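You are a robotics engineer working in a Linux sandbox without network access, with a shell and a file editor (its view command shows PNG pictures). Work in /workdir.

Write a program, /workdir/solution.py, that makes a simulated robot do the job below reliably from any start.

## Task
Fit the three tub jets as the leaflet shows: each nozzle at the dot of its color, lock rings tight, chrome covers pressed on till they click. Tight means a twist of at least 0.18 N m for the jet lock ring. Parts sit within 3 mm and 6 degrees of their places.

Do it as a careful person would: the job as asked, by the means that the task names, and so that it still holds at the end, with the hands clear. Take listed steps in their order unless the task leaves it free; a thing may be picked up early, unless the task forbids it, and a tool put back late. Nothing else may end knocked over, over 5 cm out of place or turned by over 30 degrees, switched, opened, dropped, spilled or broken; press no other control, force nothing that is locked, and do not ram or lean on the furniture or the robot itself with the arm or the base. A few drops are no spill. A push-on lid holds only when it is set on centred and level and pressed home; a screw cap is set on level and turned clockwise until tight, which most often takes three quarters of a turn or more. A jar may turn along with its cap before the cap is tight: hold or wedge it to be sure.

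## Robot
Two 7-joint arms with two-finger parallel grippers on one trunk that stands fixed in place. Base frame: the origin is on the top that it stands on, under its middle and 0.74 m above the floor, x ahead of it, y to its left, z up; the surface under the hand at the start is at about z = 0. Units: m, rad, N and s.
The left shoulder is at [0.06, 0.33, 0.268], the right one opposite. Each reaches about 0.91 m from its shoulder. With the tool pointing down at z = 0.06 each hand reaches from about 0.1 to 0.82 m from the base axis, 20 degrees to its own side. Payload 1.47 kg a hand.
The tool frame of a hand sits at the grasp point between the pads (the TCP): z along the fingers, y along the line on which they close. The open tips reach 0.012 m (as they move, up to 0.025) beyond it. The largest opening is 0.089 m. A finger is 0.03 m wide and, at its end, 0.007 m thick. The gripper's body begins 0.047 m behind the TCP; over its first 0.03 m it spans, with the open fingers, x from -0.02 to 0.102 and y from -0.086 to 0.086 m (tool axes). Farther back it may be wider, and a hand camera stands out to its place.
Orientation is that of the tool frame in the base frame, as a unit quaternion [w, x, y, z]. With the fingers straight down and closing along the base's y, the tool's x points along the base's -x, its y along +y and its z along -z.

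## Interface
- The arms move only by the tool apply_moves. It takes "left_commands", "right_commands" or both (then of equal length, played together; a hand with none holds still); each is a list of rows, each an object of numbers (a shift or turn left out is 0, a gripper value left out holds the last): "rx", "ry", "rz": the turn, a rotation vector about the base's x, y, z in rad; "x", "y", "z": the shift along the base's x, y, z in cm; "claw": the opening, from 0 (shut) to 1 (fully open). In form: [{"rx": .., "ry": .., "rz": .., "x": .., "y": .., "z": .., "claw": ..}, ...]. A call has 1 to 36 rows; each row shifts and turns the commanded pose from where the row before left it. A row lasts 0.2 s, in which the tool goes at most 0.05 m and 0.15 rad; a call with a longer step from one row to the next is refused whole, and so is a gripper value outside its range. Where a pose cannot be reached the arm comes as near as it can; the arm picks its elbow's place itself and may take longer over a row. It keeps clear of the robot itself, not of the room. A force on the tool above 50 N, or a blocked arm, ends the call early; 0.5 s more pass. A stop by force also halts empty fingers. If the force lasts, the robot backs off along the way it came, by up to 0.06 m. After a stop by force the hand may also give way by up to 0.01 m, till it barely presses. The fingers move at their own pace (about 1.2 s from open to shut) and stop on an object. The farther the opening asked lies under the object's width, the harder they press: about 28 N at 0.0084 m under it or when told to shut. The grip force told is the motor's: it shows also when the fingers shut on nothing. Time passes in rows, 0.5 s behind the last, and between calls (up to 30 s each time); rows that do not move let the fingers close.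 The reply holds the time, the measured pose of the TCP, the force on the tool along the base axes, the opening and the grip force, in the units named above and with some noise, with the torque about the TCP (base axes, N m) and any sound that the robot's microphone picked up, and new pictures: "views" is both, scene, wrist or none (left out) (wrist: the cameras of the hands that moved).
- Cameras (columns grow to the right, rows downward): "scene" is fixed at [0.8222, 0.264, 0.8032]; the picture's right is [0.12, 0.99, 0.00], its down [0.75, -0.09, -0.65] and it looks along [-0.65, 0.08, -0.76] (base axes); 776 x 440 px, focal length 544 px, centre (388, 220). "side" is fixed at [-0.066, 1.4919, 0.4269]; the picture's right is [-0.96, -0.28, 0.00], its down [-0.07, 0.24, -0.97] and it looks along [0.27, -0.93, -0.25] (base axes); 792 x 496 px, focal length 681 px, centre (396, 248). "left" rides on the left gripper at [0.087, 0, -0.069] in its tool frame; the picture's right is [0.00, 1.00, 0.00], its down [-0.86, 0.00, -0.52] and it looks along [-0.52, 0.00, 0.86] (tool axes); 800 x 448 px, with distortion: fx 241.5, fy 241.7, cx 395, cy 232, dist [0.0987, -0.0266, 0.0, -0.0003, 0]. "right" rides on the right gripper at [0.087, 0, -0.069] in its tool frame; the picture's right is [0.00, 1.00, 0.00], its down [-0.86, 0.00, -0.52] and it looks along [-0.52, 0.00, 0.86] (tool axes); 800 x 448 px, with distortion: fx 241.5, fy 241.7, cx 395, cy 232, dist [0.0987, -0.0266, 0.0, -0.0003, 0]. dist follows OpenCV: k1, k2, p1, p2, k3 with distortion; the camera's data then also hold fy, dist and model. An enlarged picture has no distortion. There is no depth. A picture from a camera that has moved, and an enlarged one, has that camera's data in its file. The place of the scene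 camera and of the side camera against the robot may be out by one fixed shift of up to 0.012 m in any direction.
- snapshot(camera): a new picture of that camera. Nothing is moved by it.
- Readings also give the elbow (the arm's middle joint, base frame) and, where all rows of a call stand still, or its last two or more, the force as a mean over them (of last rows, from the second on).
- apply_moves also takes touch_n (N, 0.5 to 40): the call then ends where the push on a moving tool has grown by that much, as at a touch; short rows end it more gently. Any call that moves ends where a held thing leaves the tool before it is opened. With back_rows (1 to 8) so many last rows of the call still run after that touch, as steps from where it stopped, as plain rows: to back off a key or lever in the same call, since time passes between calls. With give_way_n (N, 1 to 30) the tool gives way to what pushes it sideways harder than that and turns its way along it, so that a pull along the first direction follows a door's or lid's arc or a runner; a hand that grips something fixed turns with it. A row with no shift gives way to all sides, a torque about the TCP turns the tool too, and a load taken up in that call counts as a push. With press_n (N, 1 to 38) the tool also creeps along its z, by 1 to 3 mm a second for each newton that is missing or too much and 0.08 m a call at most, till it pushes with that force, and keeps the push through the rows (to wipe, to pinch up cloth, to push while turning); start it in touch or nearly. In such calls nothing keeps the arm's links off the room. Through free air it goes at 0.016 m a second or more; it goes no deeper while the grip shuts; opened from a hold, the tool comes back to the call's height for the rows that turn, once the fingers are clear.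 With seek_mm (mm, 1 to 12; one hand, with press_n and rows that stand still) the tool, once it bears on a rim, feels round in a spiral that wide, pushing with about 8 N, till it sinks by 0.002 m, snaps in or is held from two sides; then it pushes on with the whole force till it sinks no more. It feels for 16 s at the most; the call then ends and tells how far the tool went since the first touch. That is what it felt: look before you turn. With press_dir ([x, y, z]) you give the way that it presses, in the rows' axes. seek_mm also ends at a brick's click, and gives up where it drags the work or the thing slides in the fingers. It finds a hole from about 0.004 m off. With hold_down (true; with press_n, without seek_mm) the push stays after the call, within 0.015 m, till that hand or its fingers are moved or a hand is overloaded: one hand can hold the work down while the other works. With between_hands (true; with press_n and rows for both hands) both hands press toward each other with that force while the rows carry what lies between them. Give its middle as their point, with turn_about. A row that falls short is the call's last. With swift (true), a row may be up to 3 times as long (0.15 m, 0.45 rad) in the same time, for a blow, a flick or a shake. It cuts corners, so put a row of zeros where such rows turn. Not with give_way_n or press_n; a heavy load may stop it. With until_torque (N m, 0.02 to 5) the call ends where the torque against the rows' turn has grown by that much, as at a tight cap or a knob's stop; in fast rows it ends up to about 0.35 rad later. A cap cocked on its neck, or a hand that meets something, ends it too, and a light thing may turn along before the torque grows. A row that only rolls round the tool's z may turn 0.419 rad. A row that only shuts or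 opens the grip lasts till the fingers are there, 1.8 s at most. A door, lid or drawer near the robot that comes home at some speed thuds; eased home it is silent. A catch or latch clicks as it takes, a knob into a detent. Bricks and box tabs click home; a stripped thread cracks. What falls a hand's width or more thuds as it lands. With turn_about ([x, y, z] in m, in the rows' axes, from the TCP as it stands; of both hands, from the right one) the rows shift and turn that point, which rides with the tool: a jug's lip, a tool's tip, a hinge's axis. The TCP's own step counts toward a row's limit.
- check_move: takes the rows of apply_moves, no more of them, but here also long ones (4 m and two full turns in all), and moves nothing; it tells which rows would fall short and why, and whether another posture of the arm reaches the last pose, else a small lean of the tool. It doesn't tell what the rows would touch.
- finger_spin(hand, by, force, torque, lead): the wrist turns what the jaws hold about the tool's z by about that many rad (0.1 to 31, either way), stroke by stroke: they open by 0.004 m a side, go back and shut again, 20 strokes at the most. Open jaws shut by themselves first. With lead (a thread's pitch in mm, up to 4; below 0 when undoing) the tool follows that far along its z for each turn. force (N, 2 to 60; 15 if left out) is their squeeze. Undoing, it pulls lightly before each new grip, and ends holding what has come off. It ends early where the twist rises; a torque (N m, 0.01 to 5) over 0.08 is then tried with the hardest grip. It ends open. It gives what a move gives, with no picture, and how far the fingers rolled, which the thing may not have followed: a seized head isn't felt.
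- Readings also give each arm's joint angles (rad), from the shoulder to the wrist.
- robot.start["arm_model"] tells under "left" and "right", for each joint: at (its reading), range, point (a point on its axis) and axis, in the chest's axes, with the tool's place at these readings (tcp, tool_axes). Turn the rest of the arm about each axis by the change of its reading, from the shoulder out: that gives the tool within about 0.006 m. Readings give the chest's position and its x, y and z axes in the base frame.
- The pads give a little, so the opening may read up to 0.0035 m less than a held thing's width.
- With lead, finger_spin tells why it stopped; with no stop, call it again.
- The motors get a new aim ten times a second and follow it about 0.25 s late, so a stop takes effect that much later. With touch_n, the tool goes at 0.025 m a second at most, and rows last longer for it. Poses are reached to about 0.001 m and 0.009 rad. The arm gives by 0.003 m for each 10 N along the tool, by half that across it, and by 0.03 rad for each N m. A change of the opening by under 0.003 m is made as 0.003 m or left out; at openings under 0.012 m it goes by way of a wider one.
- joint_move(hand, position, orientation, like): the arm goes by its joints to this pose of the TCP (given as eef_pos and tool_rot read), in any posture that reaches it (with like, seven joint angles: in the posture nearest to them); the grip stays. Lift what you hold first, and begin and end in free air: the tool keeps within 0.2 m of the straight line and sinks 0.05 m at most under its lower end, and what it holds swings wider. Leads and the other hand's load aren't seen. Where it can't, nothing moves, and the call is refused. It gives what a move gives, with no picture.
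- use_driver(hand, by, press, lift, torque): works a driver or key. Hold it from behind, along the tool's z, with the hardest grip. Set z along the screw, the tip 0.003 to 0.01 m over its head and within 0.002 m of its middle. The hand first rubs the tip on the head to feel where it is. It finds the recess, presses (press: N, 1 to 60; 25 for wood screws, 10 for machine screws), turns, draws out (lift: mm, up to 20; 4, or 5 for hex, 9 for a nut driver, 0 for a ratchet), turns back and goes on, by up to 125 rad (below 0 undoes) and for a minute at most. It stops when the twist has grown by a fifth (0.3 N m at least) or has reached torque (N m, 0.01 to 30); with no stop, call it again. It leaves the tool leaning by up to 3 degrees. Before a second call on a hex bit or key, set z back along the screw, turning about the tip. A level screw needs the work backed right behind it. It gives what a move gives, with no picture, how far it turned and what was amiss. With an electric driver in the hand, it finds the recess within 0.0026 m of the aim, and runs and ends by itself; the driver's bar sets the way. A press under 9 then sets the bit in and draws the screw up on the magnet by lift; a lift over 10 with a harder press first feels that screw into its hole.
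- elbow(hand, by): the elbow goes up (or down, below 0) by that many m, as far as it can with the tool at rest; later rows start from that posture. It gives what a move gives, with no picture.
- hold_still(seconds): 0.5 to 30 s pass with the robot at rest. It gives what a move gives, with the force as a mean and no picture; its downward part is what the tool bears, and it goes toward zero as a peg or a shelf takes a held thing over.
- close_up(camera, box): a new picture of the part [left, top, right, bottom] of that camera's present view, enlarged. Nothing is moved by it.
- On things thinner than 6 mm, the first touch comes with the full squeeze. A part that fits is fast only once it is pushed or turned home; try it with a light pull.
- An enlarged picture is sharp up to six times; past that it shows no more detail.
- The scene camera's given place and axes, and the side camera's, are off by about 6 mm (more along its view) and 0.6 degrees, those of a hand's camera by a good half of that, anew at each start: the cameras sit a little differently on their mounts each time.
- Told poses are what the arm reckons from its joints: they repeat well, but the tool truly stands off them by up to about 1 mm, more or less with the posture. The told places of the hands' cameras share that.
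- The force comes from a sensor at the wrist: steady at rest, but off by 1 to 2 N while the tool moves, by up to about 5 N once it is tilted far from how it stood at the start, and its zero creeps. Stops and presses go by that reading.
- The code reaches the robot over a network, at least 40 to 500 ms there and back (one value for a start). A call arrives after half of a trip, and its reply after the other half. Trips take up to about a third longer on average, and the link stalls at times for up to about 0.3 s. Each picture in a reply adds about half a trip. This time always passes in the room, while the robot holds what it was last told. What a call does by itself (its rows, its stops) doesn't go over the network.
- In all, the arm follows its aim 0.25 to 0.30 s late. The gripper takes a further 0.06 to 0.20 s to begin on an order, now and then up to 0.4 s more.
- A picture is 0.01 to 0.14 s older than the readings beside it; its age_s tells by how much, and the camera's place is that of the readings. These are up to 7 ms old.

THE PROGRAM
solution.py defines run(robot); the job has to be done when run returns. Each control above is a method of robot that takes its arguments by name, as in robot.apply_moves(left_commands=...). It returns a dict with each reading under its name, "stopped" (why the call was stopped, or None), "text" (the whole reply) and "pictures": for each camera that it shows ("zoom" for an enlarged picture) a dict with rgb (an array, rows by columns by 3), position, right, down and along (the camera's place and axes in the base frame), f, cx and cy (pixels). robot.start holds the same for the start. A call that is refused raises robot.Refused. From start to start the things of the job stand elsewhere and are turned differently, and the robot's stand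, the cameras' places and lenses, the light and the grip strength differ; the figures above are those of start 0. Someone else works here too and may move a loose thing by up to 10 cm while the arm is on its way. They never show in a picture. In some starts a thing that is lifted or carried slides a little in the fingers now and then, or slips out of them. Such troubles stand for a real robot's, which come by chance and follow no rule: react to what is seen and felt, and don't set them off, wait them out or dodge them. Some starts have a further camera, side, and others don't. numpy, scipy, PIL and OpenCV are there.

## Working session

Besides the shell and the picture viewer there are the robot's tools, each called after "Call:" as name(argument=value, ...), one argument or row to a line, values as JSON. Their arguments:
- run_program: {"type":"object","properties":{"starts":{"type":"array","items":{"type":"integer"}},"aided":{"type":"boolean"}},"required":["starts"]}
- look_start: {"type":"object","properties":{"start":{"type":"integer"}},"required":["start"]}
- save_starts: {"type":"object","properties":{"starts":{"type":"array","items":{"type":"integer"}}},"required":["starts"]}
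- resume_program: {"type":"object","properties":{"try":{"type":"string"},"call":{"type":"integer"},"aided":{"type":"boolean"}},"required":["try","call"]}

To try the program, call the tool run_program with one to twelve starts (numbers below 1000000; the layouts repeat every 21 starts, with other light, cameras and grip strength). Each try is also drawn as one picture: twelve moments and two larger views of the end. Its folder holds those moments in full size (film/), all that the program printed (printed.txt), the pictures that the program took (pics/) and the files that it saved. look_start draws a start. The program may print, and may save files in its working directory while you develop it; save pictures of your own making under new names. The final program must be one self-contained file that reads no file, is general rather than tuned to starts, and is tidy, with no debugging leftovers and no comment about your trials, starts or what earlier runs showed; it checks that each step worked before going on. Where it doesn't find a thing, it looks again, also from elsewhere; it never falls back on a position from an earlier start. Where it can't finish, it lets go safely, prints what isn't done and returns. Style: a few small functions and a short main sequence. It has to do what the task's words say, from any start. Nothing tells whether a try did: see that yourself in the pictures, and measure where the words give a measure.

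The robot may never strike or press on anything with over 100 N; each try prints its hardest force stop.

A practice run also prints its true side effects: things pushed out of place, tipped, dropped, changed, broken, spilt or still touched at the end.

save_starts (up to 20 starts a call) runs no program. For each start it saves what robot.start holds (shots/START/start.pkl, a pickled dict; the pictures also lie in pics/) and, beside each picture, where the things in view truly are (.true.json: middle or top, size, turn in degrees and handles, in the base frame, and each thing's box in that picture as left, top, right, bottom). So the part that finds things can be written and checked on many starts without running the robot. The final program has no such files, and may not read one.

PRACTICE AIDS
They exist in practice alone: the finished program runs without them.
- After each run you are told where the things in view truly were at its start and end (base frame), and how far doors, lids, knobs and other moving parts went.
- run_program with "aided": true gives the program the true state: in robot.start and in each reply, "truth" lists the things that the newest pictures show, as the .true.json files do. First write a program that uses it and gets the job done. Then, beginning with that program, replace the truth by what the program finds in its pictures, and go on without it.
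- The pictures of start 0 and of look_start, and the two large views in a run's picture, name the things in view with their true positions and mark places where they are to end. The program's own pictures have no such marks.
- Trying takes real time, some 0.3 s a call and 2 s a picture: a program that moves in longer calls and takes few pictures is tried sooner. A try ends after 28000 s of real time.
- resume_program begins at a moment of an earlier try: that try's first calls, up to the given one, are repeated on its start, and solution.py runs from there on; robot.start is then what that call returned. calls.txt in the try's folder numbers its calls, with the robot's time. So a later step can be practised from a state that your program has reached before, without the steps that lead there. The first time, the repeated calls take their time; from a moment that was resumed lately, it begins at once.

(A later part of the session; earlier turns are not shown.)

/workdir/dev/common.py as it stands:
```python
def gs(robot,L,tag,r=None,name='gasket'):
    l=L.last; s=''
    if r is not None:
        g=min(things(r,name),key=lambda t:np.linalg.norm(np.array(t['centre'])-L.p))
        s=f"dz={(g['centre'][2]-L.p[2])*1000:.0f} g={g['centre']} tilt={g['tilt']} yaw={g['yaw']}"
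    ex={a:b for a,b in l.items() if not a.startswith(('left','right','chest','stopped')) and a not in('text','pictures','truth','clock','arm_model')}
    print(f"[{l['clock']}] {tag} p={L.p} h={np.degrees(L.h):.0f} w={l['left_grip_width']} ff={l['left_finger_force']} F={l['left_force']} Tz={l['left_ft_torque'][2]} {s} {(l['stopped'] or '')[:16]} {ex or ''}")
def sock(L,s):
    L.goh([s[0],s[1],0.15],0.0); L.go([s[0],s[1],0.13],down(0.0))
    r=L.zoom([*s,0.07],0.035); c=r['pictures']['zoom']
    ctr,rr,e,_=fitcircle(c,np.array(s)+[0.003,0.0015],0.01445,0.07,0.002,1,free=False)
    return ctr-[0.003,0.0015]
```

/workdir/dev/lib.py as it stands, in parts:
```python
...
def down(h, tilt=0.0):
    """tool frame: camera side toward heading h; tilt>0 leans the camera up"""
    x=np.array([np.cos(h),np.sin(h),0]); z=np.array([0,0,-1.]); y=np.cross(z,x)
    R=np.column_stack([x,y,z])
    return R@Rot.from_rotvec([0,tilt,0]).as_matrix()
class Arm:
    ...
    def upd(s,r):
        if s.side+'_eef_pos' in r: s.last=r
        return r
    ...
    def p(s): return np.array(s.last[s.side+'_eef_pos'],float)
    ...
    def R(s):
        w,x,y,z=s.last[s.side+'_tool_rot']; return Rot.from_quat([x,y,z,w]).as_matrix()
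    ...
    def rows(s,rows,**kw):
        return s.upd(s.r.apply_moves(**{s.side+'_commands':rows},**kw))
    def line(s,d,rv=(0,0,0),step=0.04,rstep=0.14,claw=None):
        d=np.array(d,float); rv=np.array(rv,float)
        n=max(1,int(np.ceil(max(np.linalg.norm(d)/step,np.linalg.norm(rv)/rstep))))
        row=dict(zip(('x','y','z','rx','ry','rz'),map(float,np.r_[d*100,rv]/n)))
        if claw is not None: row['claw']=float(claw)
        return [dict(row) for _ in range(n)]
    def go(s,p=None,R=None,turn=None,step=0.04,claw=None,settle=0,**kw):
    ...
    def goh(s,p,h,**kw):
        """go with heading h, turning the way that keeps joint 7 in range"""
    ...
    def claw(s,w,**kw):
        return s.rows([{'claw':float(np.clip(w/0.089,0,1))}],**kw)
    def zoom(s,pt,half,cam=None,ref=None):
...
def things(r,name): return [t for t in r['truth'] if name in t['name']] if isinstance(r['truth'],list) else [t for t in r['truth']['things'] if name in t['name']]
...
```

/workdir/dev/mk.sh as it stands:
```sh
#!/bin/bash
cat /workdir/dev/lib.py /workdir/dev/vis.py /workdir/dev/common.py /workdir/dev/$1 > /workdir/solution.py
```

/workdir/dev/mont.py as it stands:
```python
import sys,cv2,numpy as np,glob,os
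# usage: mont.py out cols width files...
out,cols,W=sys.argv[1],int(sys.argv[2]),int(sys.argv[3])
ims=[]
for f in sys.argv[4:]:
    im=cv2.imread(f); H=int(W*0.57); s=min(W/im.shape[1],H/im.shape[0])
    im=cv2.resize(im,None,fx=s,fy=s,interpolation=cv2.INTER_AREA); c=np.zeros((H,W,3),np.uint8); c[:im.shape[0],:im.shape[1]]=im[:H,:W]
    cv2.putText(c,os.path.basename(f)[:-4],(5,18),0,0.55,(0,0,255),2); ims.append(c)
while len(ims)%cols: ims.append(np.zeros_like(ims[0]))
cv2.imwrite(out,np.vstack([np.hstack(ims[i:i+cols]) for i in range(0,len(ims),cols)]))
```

View /workdir/dev/a.png

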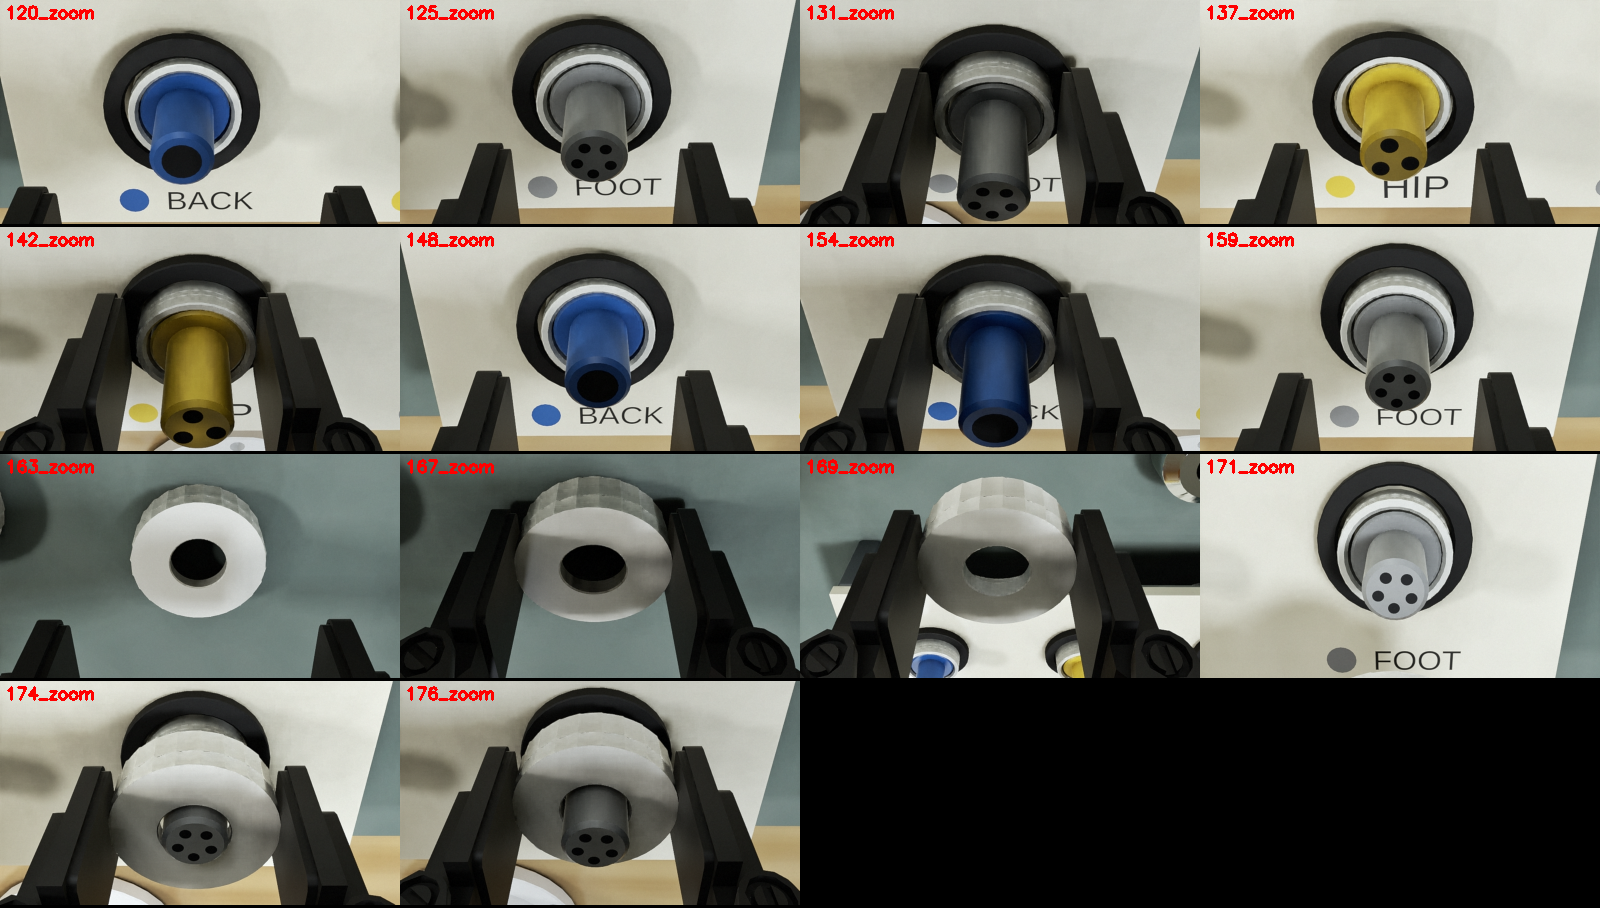

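```bash
cd /workdir
cat > dev/e10.py <<'EOF'
def run(robot):
    L=Arm(robot,'left')
    for i in range(8):
        r=L.upd(robot.finger_spin(hand='left',by=3.0,force=20,torque=0.25,lead=2.0))
        tail=[l for l in r['text'].split('\n') if not l.startswith(('left_','right','chest','clock'))]
        print(tail)
        z=L.zoom([0.251,0.252,0.075],0.04)
        g=min(things(z,'lock'),key=lambda t:np.linalg.norm(np.array(t['centre'])-L.p))
        print('   ',r['clock'],L.p,round(np.degrees(L.h)),r['left_grip_width'],r['left_force'],r['left_ft_torque'],g['centre'],g['yaw'],g['tilt'],[(t['centre'],t['yaw']) for t in things(z,'panel')])
        if 'twist' in r['text'] and i>1: break
EOF
dev/mk.sh e10.py
```

```text
(no output)
```

Call:
resume_program(
  try="runs/013_start0",
  call=145,
  aided=true,
)

```text
start 0: the program ran to its end; ended at 395 s after 14 calls; force stops 0; side effects: none; picture: runs/014_start0/film.png
truly, at the start (base frame, m): blue jet nozzle middle [0.22, 0.669, 0.035], turned -157.0 degrees; jet gasket middle [0.213, 0.135, 0.017], turned -90.0 degrees; yellow jet nozzle middle [0.161, 0.568, 0.035], turned 11.0 degrees; jet gasket middle [0.258, 0.05, 0.017], turned -90.0 degrees; grey jet nozzle middle [0.257, 0.575, 0.035], turned 31.0 degrees; jet gasket middle [0.303, 0.135, 0.017], turned -90.0 degrees; jet lock ring middle [0.429, 0.598, 0.015], turned -170.0 degrees; chrome jet cover middle [0.382, 0.286, 0.021], turned 135.0 degrees; jet lock ring middle [0.427, 0.499, 0.015], turned 41.0 degrees; chrome jet cover middle [0.408, 0.16, 0.021], turned -16.0 degrees; jet lock ring middle [0.409, 0.407, 0.015], turned -1.0 degrees; chrome jet cover middle [0.408, 0.04, 0.021], turned -62.0 degrees; teal pajama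 top middle [0.31, -0.228, 0.022], its own corners (two of the hem, then the upper outer ends) [[0.333, -0.279, 0.003], [0.304, -0.224, 0.002], [0.372, -0.196, 0.001], [0.195, -0.272, 0.002]], the middle of its top edge [0.275, -0.183, 0.002], 22% lying open
truly, at the end (base frame, m): blue jet nozzle middle [0.251, 0.452, 0.067], turned -157.0 degrees; jet gasket middle [0.251, 0.453, 0.06], turned -90.0 degrees; yellow jet nozzle middle [0.25, 0.352, 0.067], turned 12.0 degrees; jet gasket middle [0.251, 0.252, 0.059], turned -90.0 degrees; grey jet nozzle middle [0.249, 0.252, 0.067], turned 31.0 degrees; jet gasket middle [0.251, 0.353, 0.06], turned -92.0 degrees; jet lock ring middle [0.429, 0.598, 0.015], turned -170.0 degrees; chrome jet cover middle [0.382, 0.286, 0.021], turned 135.0 degrees; jet lock ring middle [0.427, 0.499, 0.015], turned 41.0 degrees; chrome jet cover middle [0.408, 0.16, 0.021], turned -16.0 degrees; jet lock ring middle [0.25, 0.252, 0.069], turned -10.0 degrees; chrome jet cover middle [0.408, 0.04, 0.021], turned -62.0 degrees; jet panel middle [0.25, 0.352, 0.039], turned -90.0 degrees; tub jets board middle [0.328, 0.35, 0.007], turned -90.0 degrees; teal pajama top middle [0.31, -0.228, 0.022], its own corners (two of the hem, then the upper outer ends) [[0.333, -0.279, 0.003], [0.304, -0.224, 0.002], [0.372, -0.196, 0.001], [0.195, -0.272, 0.002]], the middle of its top edge [0.275, -0.183, 0.002], 22% lying open; tub jets leaflet middle [0.6, 0.35, 0.133], turned -90.0 degrees
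['fingers rolled: 3.002', 'strokes: 2']
    250.7 [0.2507 0.2526 0.0943] -172 0.0688 [0.1, 0.2, 0.4] [-0.04, -0.01, 0.0] [0.251, 0.252, 0.075] -172.0 0 [([0.251, 0.352, 0.039], -90.0)]
['fingers rolled: 3.002', 'strokes: 3']
    275.7 [0.2513 0.2518 0.0935] -164 0.0688 [0.2, 0.2, 0.5] [-0.03, 0.01, 0.0] [0.251, 0.252, 0.074] 16.0 0 [([0.251, 0.352, 0.039], -90.0)]
['fingers rolled: 3.002', 'strokes: 2']
    293.7 [0.2512 0.2517 0.0924] 144 0.0696 [0.1, 0.0, 0.4] [-0.01, -0.01, 0.0] [0.251, 0.252, 0.073] -156.0 0 [([0.251, 0.352, 0.039], -90.0)]
['fingers rolled: 3.002', 'strokes: 3']
    319.1 [0.251  0.2517 0.0918] 152 0.0696 [0.2, 0.0, 0.5] [0.01, 0.01, 0.01] [0.251, 0.252, 0.072] 32.0 0 [([0.251, 0.352, 0.039], -90.0)]
['fingers rolled: 3.002', 'strokes: 3']
    344.8 [0.2504 0.2517 0.0902] 160 0.0696 [0.2, 0.1, 0.4] [-0.01, 0.01, -0.01] [0.25, 0.252, 0.071] -140.0 0 [([0.25, 0.352, 0.039], -90.0)]
['fingers rolled: 3.002', 'strokes: 3']
    370.5 [0.2506 0.2518 0.0898] 168 0.0696 [0.4, 0.2, 0.4] [-0.03, 0.03, 0.0] [0.25, 0.252, 0.07] 48.0 0 [([0.25, 0.352, 0.039], -90.0)]
['fingers rolled: 0.942', 'strokes: 3', 'stopped: the twist at the wrist rose to the torque asked for']
    394.2 [0.2502 0.2522 0.0899] -69 0.0688 [-0.1, 0.3, 0.6] [-0.03, -0.04, 0.0] [0.25, 0.252, 0.069] -10.0 0 [([0.25, 0.352, 0.039], -90.0)]
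```

```bash
cd /workdir
tail -1 runs/014_start0/calls.txt
cat > dev/e11.py <<'EOF'
def run(robot):
    L=Arm(robot,'left')
    L.upd(robot.hold_still(seconds=0.5))
    s=[0.2502,0.2520]
    L.go([*s,0.15]); L.goh([s[0]-0.03,s[1],0.15],0.0); L.zoom([*s,0.075],0.04)
    x,y=0.382,0.286
    L.goh([x,y,0.15],0.0,claw=0.07/0.089)
    L.go([x,y,0.10],down(0.0)); L.zoom([x,y,0.025],0.045)
    L.go([x,y,0.035],down(0.0),step=0.02)
    L.claw(0.0); gs(robot,L,'cover',L.zoom([x,y,0.022],0.04),'cover')
    L.go([x,y,0.15]); gs(robot,L,'lift',L.zoom([x,y,0.138],0.04),'cover')
    L.go([s[0]-0.03,s[1],0.15]); L.zoom([*s,0.085],0.06)
    L.go([*s,0.13]); L.go([*s,0.108],down(0.0),step=0.01,touch_n=5); gs(robot,L,'pre',L.zoom([*s,0.085],0.04),'cover')
    for f in (3,8,15,25,35):
        L.go([*s,0.075],step=0.002,touch_n=f); gs(robot,L,f'touch{f}',L.zoom([*s,0.08],0.04),'cover')
    L.zoom([*s,0.07],0.03,'side')
    L.claw(0.07); L.go([*s,0.15]); gs(robot,L,'up',L.zoom([*s,0.08],0.04),'cover'); L.zoom([*s,0.07],0.03,'side')
EOF
dev/mk.sh e11.py
```

```text
159 394.4 s close_up
```

Call:
resume_program(
  try="runs/014_start0",
  call=159,
  aided=true,
)

```text
start 0: the program crashed; ended at 429 s after 29 calls; force stops 0; side effects: jet panel is still touched; jet trim0 is still touched; picture: runs/015_start0/film.png
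truly, at the start (base frame, m): blue jet nozzle middle [0.22, 0.669, 0.035], turned -157.0 degrees; jet gasket middle [0.213, 0.135, 0.017], turned -90.0 degrees; yellow jet nozzle middle [0.161, 0.568, 0.035], turned 11.0 degrees; jet gasket middle [0.258, 0.05, 0.017], turned -90.0 degrees; grey jet nozzle middle [0.257, 0.575, 0.035], turned 31.0 degrees; jet gasket middle [0.303, 0.135, 0.017], turned -90.0 degrees; jet lock ring middle [0.429, 0.598, 0.015], turned -170.0 degrees; chrome jet cover middle [0.382, 0.286, 0.021], turned 135.0 degrees; jet lock ring middle [0.427, 0.499, 0.015], turned 41.0 degrees; chrome jet cover middle [0.408, 0.16, 0.021], turned -16.0 degrees; jet lock ring middle [0.409, 0.407, 0.015], turned -1.0 degrees; chrome jet cover middle [0.408, 0.04, 0.021], turned -62.0 degrees; teal pajama top middle [0.31, -0.228, 0.022], its own corners (two of the hem, then the upper outer ends) [[0.333, -0.279, 0.003], [0.304, -0.224, 0.002], [0.372, -0.196, 0.001], [0.195, -0.272, 0.002]], the middle of its top edge [0.275, -0.183, 0.002], 22% lying open
truly, at the end (base frame, m): blue jet nozzle middle [0.251, 0.452, 0.067], turned -157.0 degrees; jet gasket middle [0.251, 0.453, 0.06], turned -90.0 degrees; yellow jet nozzle middle [0.25, 0.352, 0.067], turned 12.0 degrees; jet gasket middle [0.251, 0.252, 0.059], turned -90.0 degrees; grey jet nozzle middle [0.249, 0.252, 0.067], turned 31.0 degrees; jet gasket middle [0.251, 0.352, 0.06], turned -92.0 degrees; jet lock ring middle [0.429, 0.598, 0.015], turned -170.0 degrees; chrome jet cover middle [0.251, 0.252, 0.071], turned 135.0 degrees; jet lock ring middle [0.427, 0.499, 0.015], turned 41.0 degrees; chrome jet cover middle [0.408, 0.16, 0.021], turned -16.0 degrees; jet lock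 ring middle [0.25, 0.252, 0.069], turned -10.0 degrees; chrome jet cover middle [0.408, 0.04, 0.021], turned -62.0 degrees; jet panel middle [0.25, 0.352, 0.039], turned -90.0 degrees; tub jets board middle [0.328, 0.35, 0.007], turned -90.0 degrees; teal pajama top middle [0.31, -0.228, 0.022], its own corners (two of the hem, then the upper outer ends) [[0.333, -0.279, 0.003], [0.304, -0.224, 0.002], [0.372, -0.196, 0.001], [0.195, -0.272, 0.002]], the middle of its top edge [0.275, -0.183, 0.002], 22% lying open; tub jets leaflet middle [0.6, 0.35, 0.133], turned -90.0 degrees
[408.9] cover p=[0.3816 0.2863 0.0347] h=0 w=0.057 ff=27.4 F=[0.0, 0.4, 0.7] Tz=0.02 dz=-14 g=[0.382, 0.286, 0.021] tilt=0 yaw=135.0  
[410.7] lift p=[0.3813 0.2861 0.1497] h=0 w=0.057 ff=26.8 F=[0.1, 0.5, 0.2] Tz=0.01 dz=-14 g=[0.383, 0.286, 0.136] tilt=0 yaw=135.0  
[415.9] pre p=[0.2494 0.2521 0.1082] h=-0 w=0.057 ff=26.7 F=[-0.1, 0.3, 0.3] Tz=0.01 dz=-14 g=[0.25, 0.252, 0.094] tilt=0 yaw=134.0  
[419.4] touch3 p=[0.2503 0.2518 0.0893] h=-0 w=0.057 ff=27.2 F=[-0.3, 0.5, 0.8] Tz=0.02 dz=-14 g=[0.251, 0.252, 0.075] tilt=0 yaw=134.0 stopped in row 1 
[421.2] touch8 p=[0.2504 0.2518 0.089 ] h=-0 w=0.057 ff=26.9 F=[-0.3, 0.8, 0.7] Tz=0.02 dz=-14 g=[0.251, 0.252, 0.075] tilt=0 yaw=135.0 stopped in row 3 
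[423.4] touch15 p=[0.2509 0.2517 0.0883] h=-0 w=0.057 ff=26.6 F=[-0.1, 0.5, 0.8] Tz=0.02 dz=-13 g=[0.251, 0.252, 0.075] tilt=1 yaw=135.0 stopped in row 5 
[425.9] touch25 p=[0.2508 0.2521 0.0833] h=-0 w=0.057 ff=27.6 F=[-8.2, 6.5, 21.6] Tz=0.02 dz=-12 g=[0.251, 0.252, 0.071] tilt=0 yaw=135.0  
[428.1] touch35 p=[0.2521 0.252  0.0791] h=-0 w=0.057 ff=27.9 F=[-7.9, 9.9, 31.7] Tz=0.01 dz=-8 g=[0.251, 0.252, 0.071] tilt=0 yaw=135.0  {'heard': 'snap'}
Traceback (most recent call last):
  File "solution.py", line 145, in run
    L.zoom([*s,0.07],0.03,'side')
    ~~~~~~^^^^^^^^^^^^^^^^^^^^^^^
  File "solution.py", line 63, in zoom
    q=ref or s.r.start['pictures'][cam]; c=q['position']; A=np.column_stack([q['right'],q['down'],q['along']]); f,cx,cy=q['f'],q['cx'],q['cy']; H,W=q['rgb'].shape[:2]
             ~~~~~~~~~~~~~~~~~~~~~^^^^^
KeyError: 'side'
```

```bash
cd /workdir; d=$(ls -d runs/* | tail -1); tail -1 $d/calls.txt; cd $d/pics;  python3 /workdir/dev/mont.py /workdir/dev/a.png 4 400 $(ls *zoom.png | sed -n '2,8p;11,15p')
```

```text
188 428.3 s close_up
```

View /workdir/dev/a.png

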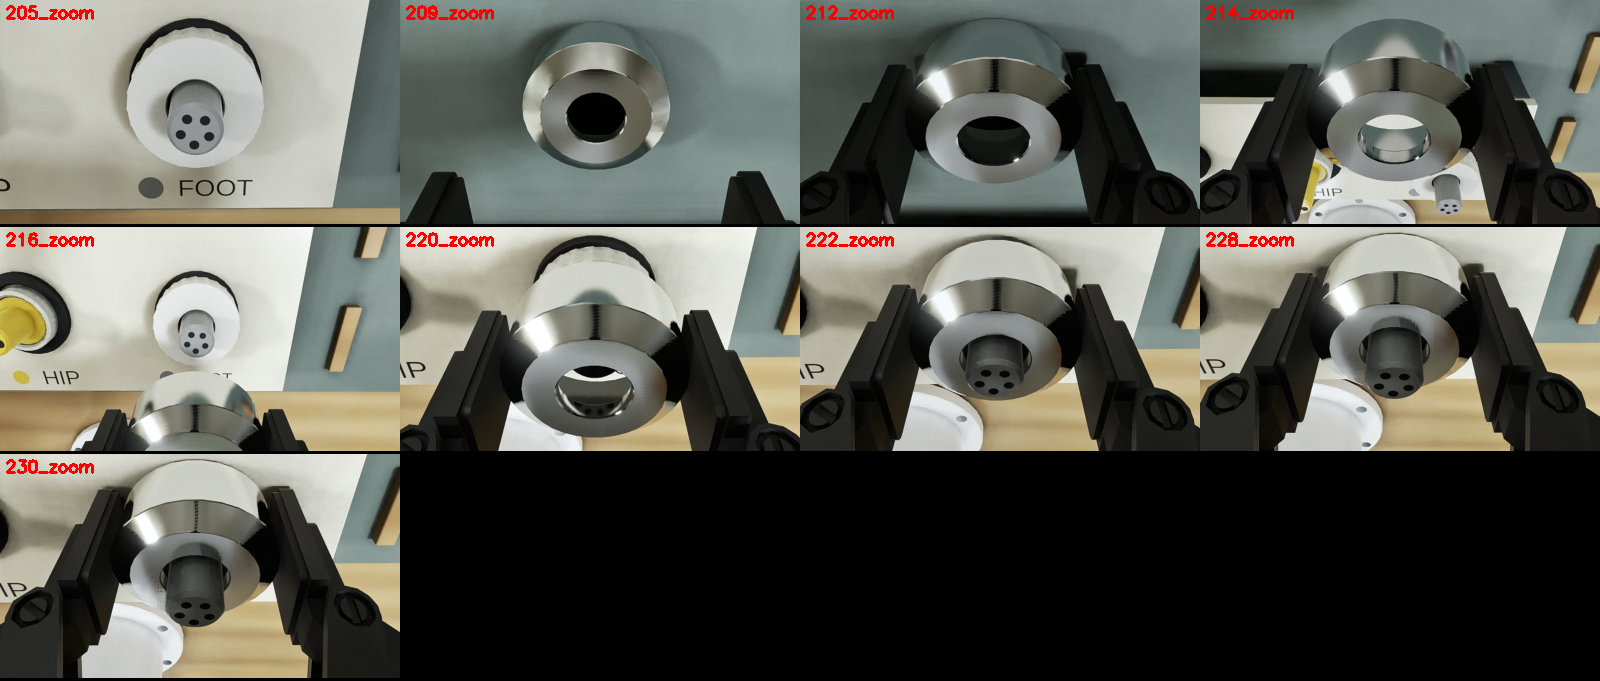

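```bash
cd /workdir
for d in runs/0{07,08,09,10,11,12,13,14,15}*; do echo $d $(stat -c %y $d/solution.py | cut -c12-19) $(stat -c %y $d/film.png | cut -c12-19) $(stat -c %y $d/printed.txt | cut -c12-19) first: $(ls -tr --time-style=+%T -l $d/pics | sed -n 2p | awk '{print $6}') $(wc -l < $d/calls.txt); done; stat -c '%y %n' dev/e*.py | cut -c12-19,36-
```

```text
runs/007_start0 01:46:26 00:00:00 01:48:36 first: 00:00:00 91
runs/008_start0 01:50:11 00:00:00 01:53:00 first: 00:00:00 112
runs/009_start2 01:57:01 00:00:00 01:58:00 first: 00:00:00 52
runs/009_start4 01:57:02 00:00:00 01:58:06 first: 00:00:00 52
runs/010_start2 02:14:43 00:00:00 02:17:30 first: 00:00:00 111
runs/011_start0 02:22:52 00:00:00 02:24:22 first: 00:00:00 78
runs/012_start0 03:05:49 00:00:00 03:08:59 first: 00:00:00 94
runs/013_start0 03:10:36 00:00:00 03:15:15 first: 00:00:00 145
runs/014_start0 03:35:00 00:00:00 03:41:25 first: 00:00:00 159
runs/015_start0 03:59:34 00:00:00 04:05:29 first: 00:00:00 188
01:38:59 dev/e1.py
03:34:40 dev/e10.py
03:59:21 dev/e11.py
01:42:48 dev/e2.py
01:46:13 dev/e3.py
01:49:49 dev/e4.py
01:56:47 dev/e5.py
02:14:05 dev/e6.py
02:22:39 dev/e7.py
03:05:12 dev/e8.py
03:10:11 dev/e9.py
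```

```bash
cd /workdir
cat > dev/e12.py <<'EOF'
def run(robot):
    L=Arm(robot,'left'); Rr=Arm(robot,'right'); D={'start':robot.start['truth'],'shots':[]}
    def keep(tag,r):
        q=dict(r['pictures']['zoom']); q['rgb']=cv2.imencode('.png',q['rgb'])[1]
        D['shots'].append(dict(tag=tag,pic=q,truth=r['truth'],p=L.p,R=L.R,w=L.last['left_grip_width'])); return r
    Rr.go([0.30,-0.30,0.36])
    B=np.array([0.06,0.33]); T=list(robot.start['truth'])
    for az,rho in ((90,0.33),(45,0.36),(0,0.30),(-45,0.36)):
        a=np.radians(az); R=down(a,0.26); p=np.r_[B+rho*np.array([np.cos(a),np.sin(a)]),0.48]-R@[0.087,0,-0.069]
        if az==90: L.goh(p,a)
        L.go(p,R,settle=1)
        r=keep(f'survey{az}',robot.close_up(camera='left',box=[152,0,638,272])); T+=r['truth']
    def tr(name):
        out=[]
        for t in T[::-1]:
            if name in t['name'] and not any(np.linalg.norm(np.subtract(t['centre'],o['centre']))<0.02 for o in out): out.append(t)
        return out
    s=np.array(tr('panel')[0]['centre'][:2])
    for h,back,z in ((0,0.03,0.22),(0,0.0,0.115),(0,0.04,0.15),(90,0.0,0.13),(-90,0.0,0.13)):
        h=np.radians(h); p=np.r_[s-back*np.array([np.cos(h),np.sin(h)]),z]
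        L.go(None,down(L.h)); L.goh(p,h,settle=1)
        keep('calib',L.zoom([*s,0.07],0.075 if z>0.2 else 0.035))
    L.goh([s[0],s[1]+0.1,0.16],0.0)
    cmd=L.p.copy(); log=[]
    for d in [(0,0,-0.02),(0,0,0),(0,0,-0.004),(0,0,-0.004),(0.0005,0,-0.004),(0,0.0005,-0.004),(-0.0005,0,0),(0,-0.0005,0),(0,0,-0.002),(0,0,-0.002),(0,0,0.01),(0,0,-0.01)]:
        L.rows(L.line(d,step=0.01)); cmd+=d; log.append(np.round((L.p-cmd)*1000,1).tolist())
    L.rows(L.line((0,0,-0.01),step=0.002),touch_n=5); cmd+=(0,0,-0.01); log.append(np.round((L.p-cmd)*1000,1).tolist())
    D['track']=log
    L.go([s[0],s[1]+0.1,0.2])
    for name,zg,op in (('grey',0.058,0.04),('lock',0.0265,0.06),('cover',0.028,0.068),('gasket',0.0265,0.057)):
        t=max(tr(name),key=lambda t:t['centre'][0]) if name=='gasket' else sorted(tr(name),key=lambda t:abs(t['centre'][0]-0.40))[0]
        x,y,z=t['centre']; top=t['foot_top_z'][1]; foot=0.007 if name=='gasket' else t['foot_top_z'][0]
        L.goh([x,y,0.22],0.0,claw=op/0.089)
        r=keep('over '+name,L.zoom([x,y,0.02],0.12))
        x,y,z=min(things(r,name),key=lambda t:np.hypot(t['centre'][0]-x,t['centre'][1]-y))['centre']
        L.go([x,y,top+0.06],down(0.0)); r=keep('near '+name,L.zoom([x,y,z],0.04))
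        x,y,z=min(things(r,name),key=lambda t:np.hypot(t['centre'][0]-x,t['centre'][1]-y))['centre']
        L.go([x,y,foot+zg],down(0.0),step=0.005,touch_n=6)
        L.claw(0.034 if name=='gasket' else 0.0); keep('grasp '+name,L.zoom([x,y,z],0.04))
        L.go([x,y,0.19]); L.go([s[0]-0.03,s[1],0.19]); L.go([s[0]-0.03,s[1],0.165 if name=='grey' else 0.15],settle=1)
        keep('held '+name,L.zoom(L.p+[0,0,z-foot-zg],0.04))
        L.go([s[0],s[1],0.19]); L.go([x,y,0.19]); L.go([x,y,foot+zg+0.02],down(0.0))
        L.go([x,y,foot+zg-0.002],step=0.004,touch_n=3); L.claw(op); L.go([x,y,0.2])
    pickle.dump(D,open('data.pkl','wb'))
EOF
dev/mk.sh e12.py
```

```text
(no output)
```

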